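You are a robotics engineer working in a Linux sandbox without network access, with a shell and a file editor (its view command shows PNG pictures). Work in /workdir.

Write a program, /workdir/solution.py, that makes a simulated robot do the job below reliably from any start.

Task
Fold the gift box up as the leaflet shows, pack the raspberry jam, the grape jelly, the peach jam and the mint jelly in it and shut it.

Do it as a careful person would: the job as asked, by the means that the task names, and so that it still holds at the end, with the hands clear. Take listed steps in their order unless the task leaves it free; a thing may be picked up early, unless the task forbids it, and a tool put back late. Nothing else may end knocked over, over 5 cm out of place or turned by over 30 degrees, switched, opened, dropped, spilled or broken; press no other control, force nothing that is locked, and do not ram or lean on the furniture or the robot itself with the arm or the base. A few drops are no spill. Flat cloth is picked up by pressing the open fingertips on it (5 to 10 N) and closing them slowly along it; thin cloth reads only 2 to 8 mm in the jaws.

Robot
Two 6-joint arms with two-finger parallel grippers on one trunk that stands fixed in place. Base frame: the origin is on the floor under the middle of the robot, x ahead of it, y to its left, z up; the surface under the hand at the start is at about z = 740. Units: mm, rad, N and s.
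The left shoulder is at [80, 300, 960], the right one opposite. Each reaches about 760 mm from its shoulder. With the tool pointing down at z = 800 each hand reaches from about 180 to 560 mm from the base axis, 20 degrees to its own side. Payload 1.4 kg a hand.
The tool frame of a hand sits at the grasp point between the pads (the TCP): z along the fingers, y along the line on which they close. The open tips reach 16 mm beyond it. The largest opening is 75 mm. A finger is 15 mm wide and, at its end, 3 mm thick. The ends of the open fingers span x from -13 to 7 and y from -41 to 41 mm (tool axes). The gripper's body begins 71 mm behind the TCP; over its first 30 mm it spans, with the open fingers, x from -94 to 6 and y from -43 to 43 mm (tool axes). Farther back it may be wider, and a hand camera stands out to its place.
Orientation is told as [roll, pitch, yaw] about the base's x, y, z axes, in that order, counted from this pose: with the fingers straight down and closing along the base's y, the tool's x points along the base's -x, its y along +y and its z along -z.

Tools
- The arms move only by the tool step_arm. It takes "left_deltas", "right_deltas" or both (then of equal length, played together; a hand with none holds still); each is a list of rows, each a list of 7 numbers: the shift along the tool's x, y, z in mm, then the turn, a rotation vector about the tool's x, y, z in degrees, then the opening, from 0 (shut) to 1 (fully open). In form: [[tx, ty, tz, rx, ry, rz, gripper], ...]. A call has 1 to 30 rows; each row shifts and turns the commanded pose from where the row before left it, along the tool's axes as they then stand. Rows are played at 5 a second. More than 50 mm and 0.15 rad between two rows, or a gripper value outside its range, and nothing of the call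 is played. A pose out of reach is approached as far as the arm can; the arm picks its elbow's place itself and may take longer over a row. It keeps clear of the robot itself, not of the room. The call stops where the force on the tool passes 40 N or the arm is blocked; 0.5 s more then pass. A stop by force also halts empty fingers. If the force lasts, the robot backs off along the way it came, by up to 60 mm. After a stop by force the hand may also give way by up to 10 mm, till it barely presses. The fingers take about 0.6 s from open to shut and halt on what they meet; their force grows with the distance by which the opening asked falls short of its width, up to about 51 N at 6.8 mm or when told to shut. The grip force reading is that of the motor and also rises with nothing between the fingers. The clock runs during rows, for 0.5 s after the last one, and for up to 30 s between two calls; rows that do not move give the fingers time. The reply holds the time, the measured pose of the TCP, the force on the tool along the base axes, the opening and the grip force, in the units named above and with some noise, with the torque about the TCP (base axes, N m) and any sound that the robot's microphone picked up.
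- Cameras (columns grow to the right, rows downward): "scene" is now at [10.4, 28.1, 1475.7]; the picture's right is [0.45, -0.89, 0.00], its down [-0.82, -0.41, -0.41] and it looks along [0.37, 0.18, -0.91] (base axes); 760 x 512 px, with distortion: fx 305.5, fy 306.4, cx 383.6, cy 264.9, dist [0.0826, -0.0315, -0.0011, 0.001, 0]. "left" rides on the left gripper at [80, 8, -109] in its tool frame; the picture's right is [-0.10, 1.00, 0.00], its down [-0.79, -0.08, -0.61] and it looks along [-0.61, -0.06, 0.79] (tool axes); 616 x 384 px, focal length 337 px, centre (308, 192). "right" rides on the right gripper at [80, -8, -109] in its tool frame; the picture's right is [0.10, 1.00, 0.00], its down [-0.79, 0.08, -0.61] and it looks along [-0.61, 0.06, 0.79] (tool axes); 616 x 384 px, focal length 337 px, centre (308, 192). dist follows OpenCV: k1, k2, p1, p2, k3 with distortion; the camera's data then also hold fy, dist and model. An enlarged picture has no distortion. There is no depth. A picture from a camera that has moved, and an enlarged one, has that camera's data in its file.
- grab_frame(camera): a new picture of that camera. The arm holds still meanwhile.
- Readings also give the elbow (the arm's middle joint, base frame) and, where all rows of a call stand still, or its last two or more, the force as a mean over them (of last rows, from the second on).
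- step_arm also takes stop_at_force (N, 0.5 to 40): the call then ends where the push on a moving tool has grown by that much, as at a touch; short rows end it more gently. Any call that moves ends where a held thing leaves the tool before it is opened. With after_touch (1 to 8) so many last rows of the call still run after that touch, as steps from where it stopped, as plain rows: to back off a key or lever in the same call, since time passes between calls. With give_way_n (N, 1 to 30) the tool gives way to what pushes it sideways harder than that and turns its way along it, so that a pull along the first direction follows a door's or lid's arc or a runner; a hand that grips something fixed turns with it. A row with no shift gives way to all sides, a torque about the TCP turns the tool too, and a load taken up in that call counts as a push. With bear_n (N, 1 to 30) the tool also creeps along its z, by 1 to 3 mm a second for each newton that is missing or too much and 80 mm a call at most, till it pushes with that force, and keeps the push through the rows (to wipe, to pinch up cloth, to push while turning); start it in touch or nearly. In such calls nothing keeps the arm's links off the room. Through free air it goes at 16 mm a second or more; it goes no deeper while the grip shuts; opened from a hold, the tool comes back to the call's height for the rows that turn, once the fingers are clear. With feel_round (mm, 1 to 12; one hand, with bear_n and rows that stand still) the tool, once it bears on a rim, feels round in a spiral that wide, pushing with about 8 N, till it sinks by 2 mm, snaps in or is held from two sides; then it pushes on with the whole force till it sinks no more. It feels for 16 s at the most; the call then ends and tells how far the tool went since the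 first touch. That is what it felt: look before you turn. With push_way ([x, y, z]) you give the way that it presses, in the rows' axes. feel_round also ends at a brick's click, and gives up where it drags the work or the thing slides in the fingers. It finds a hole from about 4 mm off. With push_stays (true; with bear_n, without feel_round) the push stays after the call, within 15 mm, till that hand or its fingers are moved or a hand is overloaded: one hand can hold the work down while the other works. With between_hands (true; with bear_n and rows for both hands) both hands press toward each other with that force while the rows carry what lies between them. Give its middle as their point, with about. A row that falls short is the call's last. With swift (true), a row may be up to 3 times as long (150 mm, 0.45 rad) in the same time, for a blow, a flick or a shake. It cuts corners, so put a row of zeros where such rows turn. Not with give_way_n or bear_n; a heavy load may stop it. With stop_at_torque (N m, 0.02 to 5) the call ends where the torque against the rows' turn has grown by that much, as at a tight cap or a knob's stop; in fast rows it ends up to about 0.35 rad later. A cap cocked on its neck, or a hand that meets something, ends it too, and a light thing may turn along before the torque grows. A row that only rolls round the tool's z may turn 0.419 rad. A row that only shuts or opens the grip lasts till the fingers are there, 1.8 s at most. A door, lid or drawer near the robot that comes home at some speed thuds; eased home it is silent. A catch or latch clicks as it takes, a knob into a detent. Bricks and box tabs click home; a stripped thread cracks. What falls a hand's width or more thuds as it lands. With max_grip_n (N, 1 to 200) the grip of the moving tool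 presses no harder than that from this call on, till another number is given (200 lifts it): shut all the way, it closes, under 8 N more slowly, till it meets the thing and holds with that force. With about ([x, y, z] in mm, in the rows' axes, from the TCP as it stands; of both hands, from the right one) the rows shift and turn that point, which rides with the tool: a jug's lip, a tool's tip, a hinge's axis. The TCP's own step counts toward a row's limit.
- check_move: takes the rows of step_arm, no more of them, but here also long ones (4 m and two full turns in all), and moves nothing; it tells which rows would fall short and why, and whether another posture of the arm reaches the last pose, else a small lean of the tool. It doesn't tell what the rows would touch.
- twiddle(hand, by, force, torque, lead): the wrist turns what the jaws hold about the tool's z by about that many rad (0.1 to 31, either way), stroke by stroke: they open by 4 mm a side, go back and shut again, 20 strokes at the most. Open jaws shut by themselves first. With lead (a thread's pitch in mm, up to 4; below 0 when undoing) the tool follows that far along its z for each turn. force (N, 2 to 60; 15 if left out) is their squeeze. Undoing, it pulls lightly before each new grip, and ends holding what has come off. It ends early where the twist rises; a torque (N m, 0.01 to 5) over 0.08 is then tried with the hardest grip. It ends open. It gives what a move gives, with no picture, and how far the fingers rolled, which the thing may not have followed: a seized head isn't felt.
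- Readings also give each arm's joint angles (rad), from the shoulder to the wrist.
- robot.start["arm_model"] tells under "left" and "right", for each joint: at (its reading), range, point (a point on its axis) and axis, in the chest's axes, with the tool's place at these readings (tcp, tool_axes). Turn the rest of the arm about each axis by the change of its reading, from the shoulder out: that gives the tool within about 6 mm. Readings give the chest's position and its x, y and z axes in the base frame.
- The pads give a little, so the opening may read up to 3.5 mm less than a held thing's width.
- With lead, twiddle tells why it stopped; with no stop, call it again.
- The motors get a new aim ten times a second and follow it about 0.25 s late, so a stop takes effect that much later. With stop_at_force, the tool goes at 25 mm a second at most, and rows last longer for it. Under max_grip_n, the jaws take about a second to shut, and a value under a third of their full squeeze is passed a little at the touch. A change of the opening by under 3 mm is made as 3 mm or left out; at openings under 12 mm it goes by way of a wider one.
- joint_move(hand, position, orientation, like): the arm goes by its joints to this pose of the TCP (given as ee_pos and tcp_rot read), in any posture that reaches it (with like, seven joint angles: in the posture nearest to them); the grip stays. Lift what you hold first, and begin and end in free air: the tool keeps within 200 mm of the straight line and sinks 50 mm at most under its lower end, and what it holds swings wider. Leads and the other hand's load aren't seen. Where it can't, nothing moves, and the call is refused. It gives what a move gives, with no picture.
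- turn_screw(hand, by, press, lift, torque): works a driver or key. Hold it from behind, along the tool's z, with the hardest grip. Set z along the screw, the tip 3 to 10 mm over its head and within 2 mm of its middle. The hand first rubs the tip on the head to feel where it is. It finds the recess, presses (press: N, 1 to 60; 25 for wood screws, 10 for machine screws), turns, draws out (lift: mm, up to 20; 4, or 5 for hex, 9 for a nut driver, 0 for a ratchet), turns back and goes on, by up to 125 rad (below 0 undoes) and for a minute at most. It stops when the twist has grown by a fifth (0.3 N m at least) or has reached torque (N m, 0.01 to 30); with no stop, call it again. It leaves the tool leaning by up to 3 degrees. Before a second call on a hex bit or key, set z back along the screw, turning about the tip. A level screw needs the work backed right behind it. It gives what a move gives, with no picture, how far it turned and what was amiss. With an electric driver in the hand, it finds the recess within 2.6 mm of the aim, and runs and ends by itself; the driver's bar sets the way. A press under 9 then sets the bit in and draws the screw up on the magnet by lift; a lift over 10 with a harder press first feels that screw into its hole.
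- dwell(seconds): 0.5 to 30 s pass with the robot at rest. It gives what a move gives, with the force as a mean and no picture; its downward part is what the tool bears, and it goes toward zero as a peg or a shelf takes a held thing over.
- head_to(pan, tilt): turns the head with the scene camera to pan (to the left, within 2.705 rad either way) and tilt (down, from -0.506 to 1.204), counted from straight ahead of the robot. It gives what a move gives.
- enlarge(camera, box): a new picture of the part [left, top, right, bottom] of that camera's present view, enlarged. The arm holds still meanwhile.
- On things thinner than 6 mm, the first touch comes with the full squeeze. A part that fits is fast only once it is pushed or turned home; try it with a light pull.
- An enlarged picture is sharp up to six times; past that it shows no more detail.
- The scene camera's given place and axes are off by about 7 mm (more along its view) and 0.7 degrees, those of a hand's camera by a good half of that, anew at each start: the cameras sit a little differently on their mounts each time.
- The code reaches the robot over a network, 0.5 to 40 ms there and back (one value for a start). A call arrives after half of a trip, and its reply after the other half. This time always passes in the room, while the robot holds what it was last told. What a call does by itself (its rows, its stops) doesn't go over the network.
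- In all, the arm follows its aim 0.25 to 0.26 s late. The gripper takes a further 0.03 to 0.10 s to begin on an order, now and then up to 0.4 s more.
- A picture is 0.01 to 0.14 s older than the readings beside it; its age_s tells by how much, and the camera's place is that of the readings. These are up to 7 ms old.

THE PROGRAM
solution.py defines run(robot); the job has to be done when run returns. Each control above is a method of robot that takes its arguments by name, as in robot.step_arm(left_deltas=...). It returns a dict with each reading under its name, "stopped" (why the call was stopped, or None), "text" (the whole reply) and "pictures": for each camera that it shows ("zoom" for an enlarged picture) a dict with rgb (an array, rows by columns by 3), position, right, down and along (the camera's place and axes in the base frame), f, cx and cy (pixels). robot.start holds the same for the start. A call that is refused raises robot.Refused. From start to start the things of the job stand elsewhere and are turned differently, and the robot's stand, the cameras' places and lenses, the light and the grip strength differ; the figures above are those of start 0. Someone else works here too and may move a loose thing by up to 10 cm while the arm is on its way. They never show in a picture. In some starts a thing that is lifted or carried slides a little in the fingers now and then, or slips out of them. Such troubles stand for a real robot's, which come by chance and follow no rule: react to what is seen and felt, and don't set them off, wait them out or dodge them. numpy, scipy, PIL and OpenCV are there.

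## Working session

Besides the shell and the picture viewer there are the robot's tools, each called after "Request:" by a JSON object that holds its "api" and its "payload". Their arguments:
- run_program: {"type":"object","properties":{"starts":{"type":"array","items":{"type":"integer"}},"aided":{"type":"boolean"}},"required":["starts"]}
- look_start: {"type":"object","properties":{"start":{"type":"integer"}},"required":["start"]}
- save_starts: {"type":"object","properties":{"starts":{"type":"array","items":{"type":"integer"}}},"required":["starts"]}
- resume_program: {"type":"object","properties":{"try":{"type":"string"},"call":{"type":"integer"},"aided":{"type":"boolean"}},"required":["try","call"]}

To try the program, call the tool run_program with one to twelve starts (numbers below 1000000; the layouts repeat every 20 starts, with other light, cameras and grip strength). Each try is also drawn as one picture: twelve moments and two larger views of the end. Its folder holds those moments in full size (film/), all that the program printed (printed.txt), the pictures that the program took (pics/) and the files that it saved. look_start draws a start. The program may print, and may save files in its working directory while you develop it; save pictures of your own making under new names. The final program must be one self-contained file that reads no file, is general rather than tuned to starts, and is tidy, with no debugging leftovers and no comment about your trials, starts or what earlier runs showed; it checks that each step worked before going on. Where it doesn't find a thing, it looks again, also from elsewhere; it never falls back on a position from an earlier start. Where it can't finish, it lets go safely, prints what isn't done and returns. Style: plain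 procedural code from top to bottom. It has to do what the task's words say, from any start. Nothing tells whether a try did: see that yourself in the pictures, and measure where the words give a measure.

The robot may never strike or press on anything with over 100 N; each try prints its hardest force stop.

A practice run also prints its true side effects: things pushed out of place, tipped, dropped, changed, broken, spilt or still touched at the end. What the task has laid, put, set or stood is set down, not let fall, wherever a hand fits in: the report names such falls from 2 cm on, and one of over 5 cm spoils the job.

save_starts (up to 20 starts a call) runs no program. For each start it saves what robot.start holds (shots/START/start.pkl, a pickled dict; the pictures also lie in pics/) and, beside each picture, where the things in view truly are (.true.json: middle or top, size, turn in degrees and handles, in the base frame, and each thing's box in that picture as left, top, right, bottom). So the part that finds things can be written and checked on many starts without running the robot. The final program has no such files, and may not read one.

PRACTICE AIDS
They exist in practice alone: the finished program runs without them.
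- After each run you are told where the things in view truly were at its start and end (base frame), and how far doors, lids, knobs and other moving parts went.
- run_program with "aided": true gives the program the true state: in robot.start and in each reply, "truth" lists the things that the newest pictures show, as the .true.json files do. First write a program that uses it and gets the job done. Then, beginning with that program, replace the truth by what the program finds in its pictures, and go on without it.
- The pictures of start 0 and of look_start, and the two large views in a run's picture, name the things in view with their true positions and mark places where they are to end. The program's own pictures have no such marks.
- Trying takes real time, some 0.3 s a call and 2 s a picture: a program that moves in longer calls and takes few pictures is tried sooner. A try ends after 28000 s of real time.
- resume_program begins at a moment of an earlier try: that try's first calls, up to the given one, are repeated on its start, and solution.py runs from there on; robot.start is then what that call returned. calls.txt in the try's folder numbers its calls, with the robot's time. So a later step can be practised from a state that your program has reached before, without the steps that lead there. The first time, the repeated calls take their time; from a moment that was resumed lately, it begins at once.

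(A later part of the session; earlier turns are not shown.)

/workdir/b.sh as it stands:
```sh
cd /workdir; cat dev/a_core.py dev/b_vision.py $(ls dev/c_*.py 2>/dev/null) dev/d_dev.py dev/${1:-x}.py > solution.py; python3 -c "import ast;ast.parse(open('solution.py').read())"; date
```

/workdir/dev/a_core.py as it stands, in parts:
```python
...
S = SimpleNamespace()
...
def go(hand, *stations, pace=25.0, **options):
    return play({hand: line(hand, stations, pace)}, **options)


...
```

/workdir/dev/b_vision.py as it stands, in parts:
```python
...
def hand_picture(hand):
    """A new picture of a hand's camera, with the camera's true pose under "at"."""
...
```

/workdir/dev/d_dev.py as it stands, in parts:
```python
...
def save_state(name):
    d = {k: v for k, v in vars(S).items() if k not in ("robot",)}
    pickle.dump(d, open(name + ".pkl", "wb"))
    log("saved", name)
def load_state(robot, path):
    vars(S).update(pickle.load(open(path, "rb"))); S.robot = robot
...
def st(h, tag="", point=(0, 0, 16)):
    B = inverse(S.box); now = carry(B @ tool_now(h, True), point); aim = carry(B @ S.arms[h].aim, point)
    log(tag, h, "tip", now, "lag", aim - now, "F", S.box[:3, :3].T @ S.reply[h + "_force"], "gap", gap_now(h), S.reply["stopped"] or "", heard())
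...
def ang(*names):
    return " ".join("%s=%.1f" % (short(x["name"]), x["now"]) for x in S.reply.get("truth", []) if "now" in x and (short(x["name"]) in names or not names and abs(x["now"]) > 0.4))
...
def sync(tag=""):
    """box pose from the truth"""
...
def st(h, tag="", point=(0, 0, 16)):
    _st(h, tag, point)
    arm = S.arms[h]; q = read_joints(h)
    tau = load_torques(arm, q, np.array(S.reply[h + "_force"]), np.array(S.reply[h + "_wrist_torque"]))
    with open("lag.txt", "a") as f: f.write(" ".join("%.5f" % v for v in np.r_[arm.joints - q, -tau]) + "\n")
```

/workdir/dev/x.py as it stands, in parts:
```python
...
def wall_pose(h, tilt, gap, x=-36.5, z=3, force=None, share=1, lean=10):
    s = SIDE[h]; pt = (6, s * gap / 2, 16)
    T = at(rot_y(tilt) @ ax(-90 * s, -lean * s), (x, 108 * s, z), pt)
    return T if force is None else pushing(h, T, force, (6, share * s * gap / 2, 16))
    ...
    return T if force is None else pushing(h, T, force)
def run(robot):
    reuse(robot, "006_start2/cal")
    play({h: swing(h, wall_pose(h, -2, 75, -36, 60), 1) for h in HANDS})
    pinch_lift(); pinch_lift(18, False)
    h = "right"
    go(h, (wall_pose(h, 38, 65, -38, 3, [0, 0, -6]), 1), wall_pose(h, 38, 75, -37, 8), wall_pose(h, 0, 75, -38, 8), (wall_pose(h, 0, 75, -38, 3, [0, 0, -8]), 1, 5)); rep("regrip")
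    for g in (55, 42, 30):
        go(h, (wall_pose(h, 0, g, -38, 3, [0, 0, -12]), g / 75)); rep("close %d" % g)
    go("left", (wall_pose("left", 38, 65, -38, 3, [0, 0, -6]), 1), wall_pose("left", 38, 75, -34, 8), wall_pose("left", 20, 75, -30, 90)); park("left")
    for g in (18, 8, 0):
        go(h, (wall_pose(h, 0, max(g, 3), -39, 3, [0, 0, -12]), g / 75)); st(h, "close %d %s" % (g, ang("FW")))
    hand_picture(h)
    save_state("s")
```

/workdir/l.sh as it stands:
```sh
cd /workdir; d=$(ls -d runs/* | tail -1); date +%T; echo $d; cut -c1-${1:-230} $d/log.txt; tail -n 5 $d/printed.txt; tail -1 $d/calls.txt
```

Request:
{"api": "run_program", "payload": {"starts": [2], "aided": true}}

```text
start 2: the program ran to its end; ended at 39 s after 28 calls; force stops 0; side effects: gift is still touched; gift front is still touched; picture: runs/022_start2/film.png
truly, at the start (base frame, mm): gift box middle [384.0, -2.0, 741.0], turned -88.0 degrees; raspberry jam middle [479.0, 220.0, 761.0], turned -178.0 degrees; gift box inside top [388.0, -2.0, 743.0], turned -88.0 degrees; grape jelly middle [597.0, 288.0, 761.0], turned 22.0 degrees; peach jam middle [460.0, -335.0, 761.0], turned -1.0 degrees; mint jelly middle [593.0, -352.0, 761.0], turned -43.0 degrees; gift box left outer wall middle [379.0, 154.0, 741.0], turned to -0.0 degrees (shut 90.0, open 0.0); gift box left wall top middle [378.0, 190.0, 741.0], turned to -0.0 degrees (shut 90.0, open 0.0); gift box left front ear middle [308.0, 133.0, 741.0], turned to -0.0 degrees (shut 90.0, open 0.0); gift box left inner wall middle [377.0, 224.0, 741.0], turned to -0.0 degrees (shut 90.0, open 0.0); gift box left back ear middle [452.0, 138.0, 741.0], turned to 0.0 degrees (shut 90.0, open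 0.0); gift box right front ear middle [316.0, -142.0, 741.0], turned to -0.0 degrees (shut 90.0, open 0.0); gift box left lid wing middle [525.0, 137.0, 741.0], turned to 0.0 degrees (shut 90.0, open 0.0); gift box front wall middle [310.0, -4.0, 741.0], turned to -0.0 degrees (shut 90.0, open 0.0); gift box right outer wall middle [388.0, -158.0, 741.0], turned to -0.0 degrees (shut 90.0, open 0.0); gift box right wall top middle [389.0, -194.0, 741.0], turned to -0.0 degrees (shut 90.0, open 0.0)
truly, at the end (base frame, mm): gift box middle [376.0, -1.0, 742.0], turned -88.0 degrees; raspberry jam middle [479.0, 220.0, 761.0], turned -178.0 degrees; gift box inside top [380.0, 0.0, 743.0], turned -88.0 degrees; grape jelly middle [597.0, 288.0, 761.0], turned 22.0 degrees; peach jam middle [460.0, -335.0, 761.0], turned -1.0 degrees; gift box right front ear middle [341.0, -140.0, 772.0], turned to 0.0 degrees (shut 90.0, open 0.0); gift box right outer wall middle [383.0, -156.0, 742.0], turned to 0.1 degrees (shut 90.0, open 0.0); gift box right wall top middle [384.0, -192.0, 742.0], turned to -0.0 degrees (shut 90.0, open 0.0); gift box front wall middle [335.0, -2.0, 774.0], turned to 90.6 degrees (shut 90.0, open 0.0); gift box right back ear middle [454.0, -135.0, 742.0], turned to 0.1 degrees (shut 90.0, open 0.0); gift box right inner wall middle [385.0, -227.0, 742.0], turned to -0.0 degrees (shut 90.0, open 0.0); gift box back wall middle [451.0, 2.0, 742.0], turned to -0.0 degrees (shut 90.0, open 0.0); gift box right lid wing middle [526.0, -130.0, 742.0], turned to 0.1 degrees (shut 90.0, open 0.0); gift box lid middle [523.0, 5.0, 742.0], turned to 0.0 degrees (shut 90.0, open 0.0); gift box left front ear middle [330.0, 135.0, 772.0], turned to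 -0.4 degrees (shut 90.0, open 0.0); gift box left outer wall middle [370.0, 155.0, 742.0], turned to 0.0 degrees (shut 90.0, open 0.0)
truly, parts that move: gift box left outer wall turns from 90 (shut) to 0 (open) degrees: -0 at the start, -0 to -0 on the way, 0 at the end; gift box left wall top turns from 90 (shut) to 0 (open) degrees: -0 at the start, -0 to -0 on the way, 0 at the end; gift box left front ear turns from 90 (shut) to 0 (open) degrees: -0 at the start, -0.4 to -0 on the way, -0.4 at the end; gift box left inner wall turns from 90 (shut) to 0 (open) degrees: -0 at the start, -0 to -0 on the way, 0 at the end; gift box left back ear turns from 90 (shut) to 0 (open) degrees: 0 at the start, 0 to 0 on the way, 0 at the end; gift box right front ear turns from 90 (shut) to 0 (open) degrees: -0 at the start, -0 to -0 on the way, 0 at the end; gift box left lid wing turns from 90 (shut) to 0 (open) degrees: 0 at the start, 0 to 0 on the way, 0 at the end; gift box front wall turns from 90 (shut) to 0 (open) degrees: -0 at the start, -0 to 90.6 on the way, 90.6 at the end
```

```bash
cd /workdir; sh l.sh 150 | tail -n 22
```

```text
  19.6 grip FW=7.4 grip 8.2 right tip [ -36.8 -106.7    2.5] lag [-21.9 -10.7 -10.4] F [-2.   0.7 20. ] gap 68.20  
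  21.2 8 FW=18.3 grip 7.7 left tip [-39.6 109.1   2.6] lag [ 8.1 -3.2 -8.5] F [-4.4 -0.6 19.8] gap 66.40  
  21.2 8 FW=18.3 grip 8.2 right tip [ -38.6 -108.1    2.3] lag [-0.7 -1.4 -7.6] F [-3.3  1.1 18.8] gap 66.70  
  22.2 16 FW=26.8 grip 5.1 left tip [-41.3 110.7   3.3] lag [ 22.8  -9.2 -11.2] F [-4.6  0.7 20. ] gap 66.00  
  22.2 16 FW=26.8 grip 4.7 right tip [ -39.6 -109.5    2.4] lag [13.9  4.6 -9.2] F [-4.5  0.7 16. ] gap 66.00  
  23.4 28 FW=39.5 grip 5.1 left tip [-43.9 110.9   4. ] lag [ 42.2 -15.1 -20.7] F [-3.5  1.2 19.2] gap 62.90  
  23.4 28 FW=39.5 grip 0.0 right tip [ -42.6 -110.1    2.5] lag [ 34.8  11.2 -17.2] F [-2.8  1.3 19.9] gap 62.00  
  24.8 38 FW=48.8 grip 9.5 left tip [-46.  111.4   5.5] lag [ 55.1 -18.8 -33.5] F [-5.1  1.5 18.4] gap 60.50  
  24.8 38 FW=48.8 grip 0.1 right tip [ -44.  -111.8    3.6] lag [ 49.5  16.3 -29.7] F [-2.8 -1.  16.9] gap 61.80  
  28.0 regrip FW=48.8 grip 9.6 left tip [-45.9 111.    5.4] lag [ 55.1 -18.4 -33.4] F [-5.5  0.2 17.6] gap 60.50  
  28.0 regrip FW=48.8 grip 0.0 right tip [ -38.1 -106.8    3.1] lag [-12.6  -5.9  -5.6] F [0.3 0.5 8.5] gap 74.80  
  28.7 close 55 FW=48.8 grip 10.0 left tip [-45.8 111.3   5.4] lag [ 55.  -18.7 -33.5] F [-4.7  1.3 18.6] gap 60.50  
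  28.7 close 55 FW=48.8 grip 0.0 right tip [ -42.2 -109.     2.4] lag [-12.4  -5.2  -6.7] F [-1.3  0.1 14.2] gap 54.80  
  29.9 close 42 FW=48.9 grip 9.7 left tip [-45.9 111.2   5.7] lag [ 55.1 -18.6 -33.8] F [-2.9  0.6 19.5] gap 60.50  
  29.9 close 42 FW=48.9 grip 4.9 right tip [ -41.4 -108.     2.9] lag [-11.2  -5.6  -6.8] F [-2.8  1.5 15.3] gap 42.70  
  31.3 close 30 FW=63.0 grip 0.1 left tip [-43.1 108.8   4.5] lag [ 53.2 -16.3 -33.1] F [ 0.4 -0.8  0.8] gap 62.70 stopped in row 1 (right hand): the 
  31.3 close 30 FW=63.0 grip 2.5 right tip [ -43.6 -109.7    3.3] lag [-0.1  0.3 -0.1] F [-1.1 -0.4  3.5] gap 30.10 stopped in row 1 (right hand): the
  36.6 close 18 FW=74.7 right tip [ -51.4 -102.5    4.2] lag [-0.5 -0.4 -0.2] F [-1.5  0.8  3.6] gap 17.40 stopped in row 1 (right hand): the held thi
  37.8 close 8 FW=83.6 right tip [ -48.6 -101.4    3.7] lag [-5.3 -5.1 -5.7] F [-2.8  1.6 17.3] gap 7.90  
  39.0 close 0 FW=90.6 right tip [ -45.2 -101.     3.5] lag [-5.6 -5.3 -5.6] F [-2.7  2.5 18.1] gap 2.40  
  39.0 saved s
28 39.1 s grab_frame
```

```bash
cd /workdir; cp dev/x.py dev/x_front.py; python3 - <<'EOF'
s=open('dev/x.py').read()
s=s[:s.index("def run")]+'''
def run(robot):
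    load_state(robot, "/workdir/runs/022_start2/s.pkl"); S.A = {}
    h = "right"; sync()
    def let():
        for g in (20, 45, 70): go(h, (wall_pose(h, 0, g, -39, 3, [0, 0, -8]), g / 75))
        hand_picture(h); st(h, "open " + ang("FW"))
    def shut():
        for g in (42, 30, 18, 8, 0): go(h, (wall_pose(h, 0, max(g, 3), -40, 3, [0, 0, -12]), g / 75))
        st(h, "shut " + ang("FW"))
    let(); robot.dwell(seconds=5); hand_picture(h); st(h, "5s " + ang("FW"))
    shut(); robot.dwell(seconds=10); let()
    for t in (20, 35):
        shut(); go(h, wall_pose(h, t, 3, -40, 3, [0, 0, -12])); st(h, "bent %s %s" % (ang("FW"), S.reply[h + "_wrist_torque"]))
        go(h, wall_pose(h, 0, 3, -40, 3, [0, 0, -12])); st(h, "back %s %s" % (ang("FW"), S.reply[h + "_wrist_torque"])); let()
    save_state("s")
'''
open('dev/x.py','w').write(s)
EOF
sh b.sh
```

```text
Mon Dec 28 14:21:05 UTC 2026
```

Request:
{"api": "resume_program", "payload": {"try": "022_start2", "call": 28, "aided": true}}

```text
start 2: the program ran to its end; ended at 88 s after 39 calls; force stops 0; side effects: gift is still touched; picture: runs/023_start2/film.png
truly, at the start (base frame, mm): gift box middle [384.0, -2.0, 741.0], turned -88.0 degrees; raspberry jam middle [479.0, 220.0, 761.0], turned -178.0 degrees; gift box inside top [388.0, -2.0, 743.0], turned -88.0 degrees; grape jelly middle [597.0, 288.0, 761.0], turned 22.0 degrees; peach jam middle [460.0, -335.0, 761.0], turned -1.0 degrees; mint jelly middle [593.0, -352.0, 761.0], turned -43.0 degrees; gift box left outer wall middle [379.0, 154.0, 741.0], turned to -0.0 degrees (shut 90.0, open 0.0); gift box left wall top middle [378.0, 190.0, 741.0], turned to -0.0 degrees (shut 90.0, open 0.0); gift box left front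 ear middle [308.0, 133.0, 741.0], turned to -0.0 degrees (shut 90.0, open 0.0); gift box left inner wall middle [377.0, 224.0, 741.0], turned to -0.0 degrees (shut 90.0, open 0.0); gift box left back ear middle [452.0, 138.0, 741.0], turned to 0.0 degrees (shut 90.0, open 0.0); gift box right front ear middle [316.0, -142.0, 741.0], turned to -0.0 degrees (shut 90.0, open 0.0); gift box left lid wing middle [525.0, 137.0, 741.0], turned to 0.0 degrees (shut 90.0, open 0.0); gift box front wall middle [310.0, -4.0, 741.0], turned to -0.0 degrees (shut 90.0, open 0.0); gift box right outer wall middle [388.0, -158.0, 741.0], turned to -0.0 degrees (shut 90.0, open 0.0); gift box right wall top middle [389.0, -194.0, 741.0], turned to -0.0 degrees (shut 90.0, open 0.0)
truly, at the end (base frame, mm): gift box middle [367.0, -2.0, 741.0], turned -88.0 degrees; raspberry jam middle [479.0, 220.0, 761.0], turned -178.0 degrees; gift box inside top [371.0, -2.0, 743.0], turned -88.0 degrees; grape jelly middle [597.0, 288.0, 761.0], turned 22.0 degrees; mint jelly middle [593.0, -352.0, 761.0], turned -43.0 degrees; gift box right front ear middle [314.0, -142.0, 768.0], turned to -0.0 degrees (shut 90.0, open 0.0); gift box right outer wall middle [372.0, -158.0, 742.0], turned to 0.7 degrees (shut 90.0, open 0.0); gift box right wall top middle [373.0, -194.0, 742.0], turned to -0.0 degrees (shut 90.0, open 0.0); gift box front wall middle [309.0, -4.0, 769.0], turned to 59.2 degrees (shut 90.0, open 0.0); gift box right inner wall middle [374.0, -229.0, 743.0], turned to -0.0 degrees (shut 90.0, open 0.0); gift box right back ear middle [443.0, -137.0, 742.0], turned to 1.0 degrees (shut 90.0, open 0.0); gift box back wall middle [441.0, 0.0, 741.0], turned to -0.0 degrees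 (shut 90.0, open 0.0); gift box right lid wing middle [516.0, -132.0, 742.0], turned to 0.7 degrees (shut 90.0, open 0.0); gift box lid middle [513.0, 3.0, 742.0], turned to 0.0 degrees (shut 90.0, open 0.0); gift box left front ear middle [305.0, 134.0, 768.0], turned to -0.4 degrees (shut 90.0, open 0.0); gift box left outer wall middle [362.0, 154.0, 742.0], turned to 0.0 degrees (shut 90.0, open 0.0)
truly, parts that move: gift box left outer wall turns from 90 (shut) to 0 (open) degrees: -0 at the start, -0 to 1.3 on the way, 0 at the end; gift box left wall top turns from 90 (shut) to 0 (open) degrees: -0 at the start, -0 to -0 on the way, 0 at the end; gift box left front ear turns from 90 (shut) to 0 (open) degrees: -0 at the start, -0.4 to -0 on the way, -0.4 at the end; gift box left inner wall turns from 90 (shut) to 0 (open) degrees: -0 at the start, -0 to -0 on the way, 0 at the end; gift box left back ear turns from 90 (shut) to 0 (open) degrees: 0 at the start, 0 to 0 on the way, 0 at the end; gift box right front ear turns from 90 (shut) to 0 (open) degrees: -0 at the start, -0 to 0.3 on the way, -0 at the end; gift box left lid wing turns from 90 (shut) to 0 (open) degrees: 0 at the start, 0 to 0 on the way, 0 at the end; gift box front wall turns from 90 (shut) to 0 (open) degrees: -0 at the start, -0 to 109.5 on the way, 59.2 at the end
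```

```bash
cd /workdir; sh l.sh 170 | tail -n 22
```

```text
14:24:40
runs/023_start2
  39.0  TRUTH ([376.0, -1.0, 742.0], -88.0, 0) BW=-0 FW=91 LFE=-0 LOW=0 LID=0 RBE=0 RFE=0 RIW=-0 RLW=0 ROW=0 RWT=-0
  41.8 open FW=46.0 right tip [-72.3 -99.8   4.1] lag [-13.7  -6.7  -3.8] F [-0.1  0.8 11.7] gap 69.70  
  41.8 5s FW=46.0 right tip [-72.3 -99.8   4.1] lag [-13.7  -6.7  -3.8] F [-0.1  0.8 11.7] gap 69.70  
  52.7 shut FW=89.6 right tip [ -45.5 -102.5    3.4] lag [-6.1 -3.9 -5.2] F [-2.1  0.5 17.9] gap 2.20  
  66.4 open FW=51.4 right tip [ -78.2 -101.1    4.7] lag [-7.8 -5.4 -4.3] F [-3.4  1.2 19.3] gap 70.00  
  71.7 shut FW=91.4 right tip [ -49.  -102.4    3.7] lag [-2.6 -4.  -5.5] F [-3.   1.3 17.8] gap 2.40  
  72.9 bent FW=108.0 [-0.17, -1.02, 0.06] right tip [ -50.  -104.     4.7] lag [ 20.5   4.4 -10.6] F [-6.   2.6 14.6] gap 2.60  
  74.0 back FW=91.7 [-0.06, 0.02, -0.04] right tip [ -46.9 -100.9    4.5] lag [-4.7 -5.5 -6.3] F [ 0.1  1.1 22.6] gap 2.20  
  76.7 open FW=55.9 right tip [ -80.9 -100.6    5.5] lag [-5.1 -5.8 -5.1] F [-2.6  1.3 19.8] gap 69.50  
  81.8 shut FW=91.1 right tip [ -49.7 -102.1    3.5] lag [-1.9 -4.2 -5.3] F [-3.   1.9 17.6] gap 2.20  
  83.2 bent FW=109.5 [0.44, -2.34, -0.06] right tip [ -49.8 -105.9   20. ] lag [ 33.5   9.3 -37. ] F [-2.4  0.4 32.2] gap 2.90  
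  84.6 back FW=92.0 [-0.34, 0.03, 0.03] right tip [ -47.9 -102.7    5.1] lag [-3.8 -3.6 -6.9] F [-0.7  3.1 20.7] gap 2.20  
  87.8 open FW=59.2 right tip [ -70.6 -100.7    4.5] lag [-15.4  -5.7  -4.1] F [ 0.9  0.4 11.5] gap 70.20  
  87.8 saved s
67 87.8 s grab_frame
```

```bash
cd /workdir && ls && ls dev runs && wc -l dev/* && cat dev/a_core.py
```

```text
b.sh
dev
l.sh
pics
runs
shots
solution.py
start0
dev:
a_core.py
b_vision.py
calfit.py
calmodel.py
d_dev.py
geo.py
lib0.py
mont.py
off.py
rect.py
rect2.py
x.py
x_cal.py
x_front.py
x_hand.py

runs:
001_start0
003_start2
004_start2
004_start4
005_start2
006_start2
007_start2
008_start2
009_start2
010_start2
011_start2
012_start2
013_start2
014_start2
015_start2
016_start2
017_start2
018_start2
019_start2
020_start2
021_start2
022_start2
023_start2
  298 dev/a_core.py
  270 dev/b_vision.py
   63 dev/calfit.py
   35 dev/calmodel.py
   73 dev/d_dev.py
   18 dev/geo.py
   61 dev/lib0.py
   10 dev/mont.py
    8 dev/off.py
   15 dev/rect.py
   25 dev/rect2.py
   37 dev/x.py
   34 dev/x_cal.py
   34 dev/x_front.py
   28 dev/x_hand.py
 1009 total
"""Fold a roll-end gift box, pack four jars in it and shut it.

Frames: "room" is the base frame as the cameras see it; "box" has its origin on the table under the
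middle of the box's floor, x toward the lid, y to the left and z up. Lengths are mm, angles degrees
unless they are joint angles or rotation vectors.
"""
from types import SimpleNamespace

import cv2
import numpy as np
from scipy.ndimage import map_coordinates
from scipy.optimize import least_squares
from scipy.spatial import cKDTree
from scipy.spatial.transform import Rotation

HANDS = ("left", "right")
SIDE = {"left": 1, "right": -1}
JOINTS = [0, 1, 3, 4, 5, 6]
TABLE = 740.0
DOWN = np.diag([-1.0, 1.0, -1.0])
FULL_GAP = 75.0
TIP_Z = 16.0

S = SimpleNamespace()


class Trouble(Exception):
    """A step could not be done."""


# ---------------------------------------------------------------- geometry

def turn(vector):
    vector = np.asarray(vector, float)
    angle = np.linalg.norm(vector)
    if angle < 1e-12:
        return np.eye(3)
    x, y, z = vector / angle
    cross = np.array([[0, -z, y], [z, 0, -x], [-y, x, 0]])
    return np.eye(3) + np.sin(angle) * cross + (1 - np.cos(angle)) * (cross @ cross)


def rotvec(matrix):
    return Rotation.from_matrix(matrix).as_rotvec()


def rot_x(degrees):
    return turn([np.radians(degrees), 0, 0])


def rot_y(degrees):
    return turn([0, np.radians(degrees), 0])


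def rot_z(degrees):
    return turn([0, 0, np.radians(degrees)])


def pose(axes=np.eye(3), place=(0, 0, 0)):
    matrix = np.eye(4)
    matrix[:3, :3] = axes
    matrix[:3, 3] = place
    return matrix


def inverse(frame):
    return pose(frame[:3, :3].T, -frame[:3, :3].T @ frame[:3, 3])


def carry(frame, points):
    return np.asarray(points, float) @ frame[:3, :3].T + frame[:3, 3]


def unit(vector):
    vector = np.asarray(vector, float)
    return vector / np.linalg.norm(vector, axis=-1, keepdims=True)


def nearest_rotation(matrix):
    u, _, v = np.linalg.svd(matrix)
    return u @ v


def flat_pose(x, y, yaw):
    return pose(rot_z(yaw), [x, y, TABLE])


def yaw_of(frame):
    return np.degrees(np.arctan2(frame[1, 0], frame[0, 0]))


def between(first, second, share):
    axes = first[:3, :3] @ turn(share * rotvec(first[:3, :3].T @ second[:3, :3]))
    return pose(axes, first[:3, 3] + share * (second[:3, 3] - first[:3, 3]))


def apart(first, second):
    """Distance (mm) and turn (degrees) between two poses."""
    return (np.linalg.norm(second[:3, 3] - first[:3, 3]),
            np.degrees(np.linalg.norm(rotvec(first[:3, :3].T @ second[:3, :3]))))


# ---------------------------------------------------------------- arm model

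# What an arm's calibration holds: joint offsets, sag per N m, shift and lean of its foot, and the
# turn and shift of its camera on the mount. First the usual value, then the usual spread.
OFFSET, SAG, FOOT, LEAN, EYE_TURN, EYE_SHIFT = (slice(0, 6), slice(6, 12), slice(12, 15), slice(15, 18),
                                                slice(18, 21), slice(21, 24))
USUAL = np.r_[np.zeros(6), 0, 0.04, 0.12, 0.45, 0.45, 0.3, np.zeros(12)]
SPREAD = np.r_[[3.0] * 6, 0.01, 0.05, 0.1, 0.15, 0.15, 0.15, [12.0] * 3, 0.4, 0.6, 0.4, [0.4] * 3, [4.0] * 3]
STIFFNESS = np.array([250.0, 300.0, 300.0, 14.0, 14.0, 10.0])


def load_arm(start, hand):
    model = start["arm_model"][hand]
    chest = np.round(start["chest position"])
    return SimpleNamespace(
        zero=np.array(model["at"])[JOINTS], limits=np.array(model["range"])[JOINTS],
        points=np.array(model["point"])[JOINTS] + chest, axes=unit(np.array(model["axis"])[JOINTS]),
        tool=pose(nearest_rotation(np.array(model["tool_axes"]).T), np.array(model["tcp"]) + chest),
        fit=USUAL.copy(), eye=None, views=[], tips=None, aim=None, sent=None, joints=None, grip=1.0)


def chain(arm, joints):
    """The tool's pose and each joint's point and axis by the maker's model."""
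    axes, place, points, directions = np.eye(3), np.zeros(3), [], []
    for point, axis, angle in zip(arm.points, arm.axes, joints - arm.zero):
        points.append(axes @ point + place)
        directions.append(axes @ axis)
        step = turn(axis * angle)
        place = place + axes @ (point - step @ point)
        axes = axes @ step
    return pose(axes, place) @ arm.tool, np.array(points), np.array(directions)


def weight_torques(arm, joints):
    tool, points, axes = chain(arm, joints)
    middles = np.array([points[0], (points[1] + points[2]) / 2, (points[2] + points[3]) / 2, points[4], points[5],
                        carry(tool, [-35, 0, -90])])
    weights = np.array([0, 1.3, 1.0, 0.45, 0.4, 0.7]) * 9.81e-3
    arms = (weights[None, :, None] * (middles[None] - points[:, None]) * np.triu(np.ones((6, 6)))[..., None]).sum(1)
    return axes[:, 1] * arms[:, 0] - axes[:, 0] * arms[:, 1]


def foot_pose(arm, fit):
    return pose(turn(np.radians(fit[LEAN])), arm.points[0] + fit[FOOT]) @ pose(place=-arm.points[0])


def joint_error(fit, torques):
    return np.radians(fit[OFFSET] + fit[SAG] * torques)


def true_pose(arm, joints, fit=None, torques=None):
    """Where the tool really is at these joint readings."""
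    fit = arm.fit if fit is None else fit
    torques = weight_torques(arm, joints) if torques is None else torques
    return foot_pose(arm, fit) @ chain(arm, joints + joint_error(fit, torques))[0]


def solve(arm, target, joints, limits):
    """Joint angles that put the maker's model at the target, and what is left of the way there."""
    scale = np.array([1, 1, 1, 150, 150, 150.0])
    joints = joints.copy()
    for _ in range(40):
        tool, points, axes = chain(arm, joints)
        miss = np.r_[target[:3, 3] - tool[:3, 3], rotvec(target[:3, :3] @ tool[:3, :3].T)] * scale
        if np.linalg.norm(miss) < 0.03:
            break
        jacobian = np.vstack([np.cross(axes, tool[:3, 3] - points).T, axes.T]) * scale[:, None]
        step = np.linalg.solve(jacobian.T @ jacobian + 4 * np.eye(6), jacobian.T @ miss)
        joints = np.clip(joints + step * min(1, 0.4 / np.abs(step).max()), limits[:, 0], limits[:, 1])
    return joints, np.linalg.norm(miss)


def joints_for(arm, target, near=None):
    """Joint readings at which the tool really is at the target, and by how much it misses."""
    near = arm.joints if near is None else near
    error = joint_error(arm.fit, weight_torques(arm, near))
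    limits = arm.limits + error[:, None] + [0.02, -0.02]
    joints, miss = solve(arm, inverse(foot_pose(arm, arm.fit)) @ target, near + error, limits)
    return joints - joint_error(arm.fit, weight_torques(arm, joints - error)), miss


def read_pose(hand):
    axes = Rotation.from_euler("xyz", S.reply[hand + "_tcp_rot"]).as_matrix() @ DOWN
    return pose(axes, S.reply[hand + "_ee_pos"])


def read_joints(hand):
    arm = S.arms[hand]
    return solve(arm, read_pose(hand), np.array(S.reply[hand + "_joint angles"])[JOINTS], arm.limits + [-1, 1])[0]


def load_torques(arm, joints, force, torque=(0, 0, 0), point=(0, 0, 0)):
    """Joint torques (N m) from a force at a point of the tool and a torque, both along the room's axes."""
    tool, points, axes = chain(arm, joints)
    return np.cross(axes, carry(tool, point) - points) @ force / 1000 + axes @ torque


def tool_now(hand, loaded=False):
    arm, joints = S.arms[hand], read_joints(hand)
    torques = weight_torques(arm, joints)
    if loaded:
        torques = torques + load_torques(arm, joints, S.reply[hand + "_force"], S.reply[hand + "_wrist_torque"])
    return true_pose(arm, joints, torques=torques)


def pushing(hand, target, force, point=(0, 0, TIP_Z)):
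    """The pose to ask for so that the tool, held at the target by what it touches, pushes with that force (box axes)."""
    arm = S.arms[hand]
    joints, _ = joints_for(arm, target)
    torques = load_torques(arm, joints, S.box[:3, :3] @ force, point=point)
    return true_pose(arm, joints + torques * (1 / STIFFNESS + np.radians(arm.fit[SAG])))


def gap_now(hand):
    return S.reply[hand + "_finger_gap"]


def take_stock(hand):
    """Start the commands afresh from where the hand stands."""
    arm = S.arms[hand]
    arm.joints, arm.sent, arm.aim = read_joints(hand), read_pose(hand), tool_now(hand)


# ---------------------------------------------------------------- motion

def play(paths, **options):
    """Play paths {hand: [(pose, opening), ...]}, one entry a row. Returns why it stopped, or None."""
    length = max(len(path) for path in paths.values())
    for first in range(0, length, 30):
        rows = {}
        for hand, path in paths.items():
            arm = S.arms[hand]
            rows[hand + "_deltas"] = []
            for index in range(first, min(first + 30, length)):
                arm.aim, arm.grip = path[min(index, len(path) - 1)]
                arm.joints, miss = joints_for(arm, arm.aim)
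                if miss > 2:
                    log("MISS", hand, index, miss, arm.joints)
                step = inverse(arm.sent) @ chain(arm, arm.joints)[0]
                shift, spin = step[:3, 3], rotvec(step[:3, :3])
                share = min(1, 49.5 / (np.linalg.norm(shift) + 1e-9), 0.149 / (np.linalg.norm(spin) + 1e-9))
                arm.sent = arm.sent @ pose(turn(share * spin), share * shift)
                row = [*(share * shift), *np.degrees(share * spin), arm.grip]
                rows[hand + "_deltas"].append([round(float(value), 4) for value in row])
        S.reply = S.robot.step_arm(**rows, **options)
        S.heard += S.reply["text"]
        if S.reply["stopped"]:
            for hand in paths:
                take_stock(hand)
            return S.reply["stopped"]
    return None


def line(hand, stations, pace=25.0, spin=7.0):
    """Rows along straight lines through stations: poses, or (pose, opening), or (pose, opening, pace)."""
    arm = S.arms[hand]
    here, grip, rows = arm.aim, arm.grip, []
    for station in stations:
        station = station if isinstance(station, tuple) else (station,)
        target, opening, speed = station + (None, grip, pace)[len(station):]
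        distance, angle = apart(here, target)
        count = int(np.ceil(max(distance / speed, angle / spin, abs(opening - grip) * 3, 1)))
        rows += [(between(here, target, (k + 1) / count), opening) for k in range(count)]
        here, grip = target, opening
    return rows


def swing(hand, target, opening=None):
    """Rows that take the hand through free air, turning as its joints allow and never sinking on the way."""
    arm = S.arms[hand]
    opening = arm.grip if opening is None else opening
    end, _ = joints_for(arm, target, arm.zero * [0, 1, 1, 1, 1, 0])
    fine = []
    for share in np.linspace(0, 1, 13):
        frame = true_pose(arm, arm.joints + share * (end - arm.joints))
        fine.append((pose(frame[:3, :3], arm.aim[:3, 3] + share * (target[:3, 3] - arm.aim[:3, 3]))))
    lengths = np.r_[0, np.cumsum([max(np.divide(apart(a, b), (42, 7.5))) for a, b in zip(fine, fine[1:])])]
    marks = np.interp(np.linspace(0, lengths[-1], int(lengths[-1]) + 2)[1:], lengths + np.arange(13) * 1e-9, np.arange(13))
    rows = [(between(fine[min(int(m), 11)], fine[min(int(m), 11) + 1], m - min(int(m), 11)), opening) for m in marks]
    return rows[:-1] + [(target, opening)]


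def go(hand, *stations, pace=25.0, **options):
    return play({hand: line(hand, stations, pace)}, **options)


def fly(hand, target, opening=None):
    return play({hand: swing(hand, target, opening)})


def begin(robot):
    S.robot, S.reply, S.heard = robot, robot.start, ""
    S.arms = {hand: load_arm(robot.start, hand) for hand in HANDS}
    for hand in HANDS:
        take_stock(hand)
```

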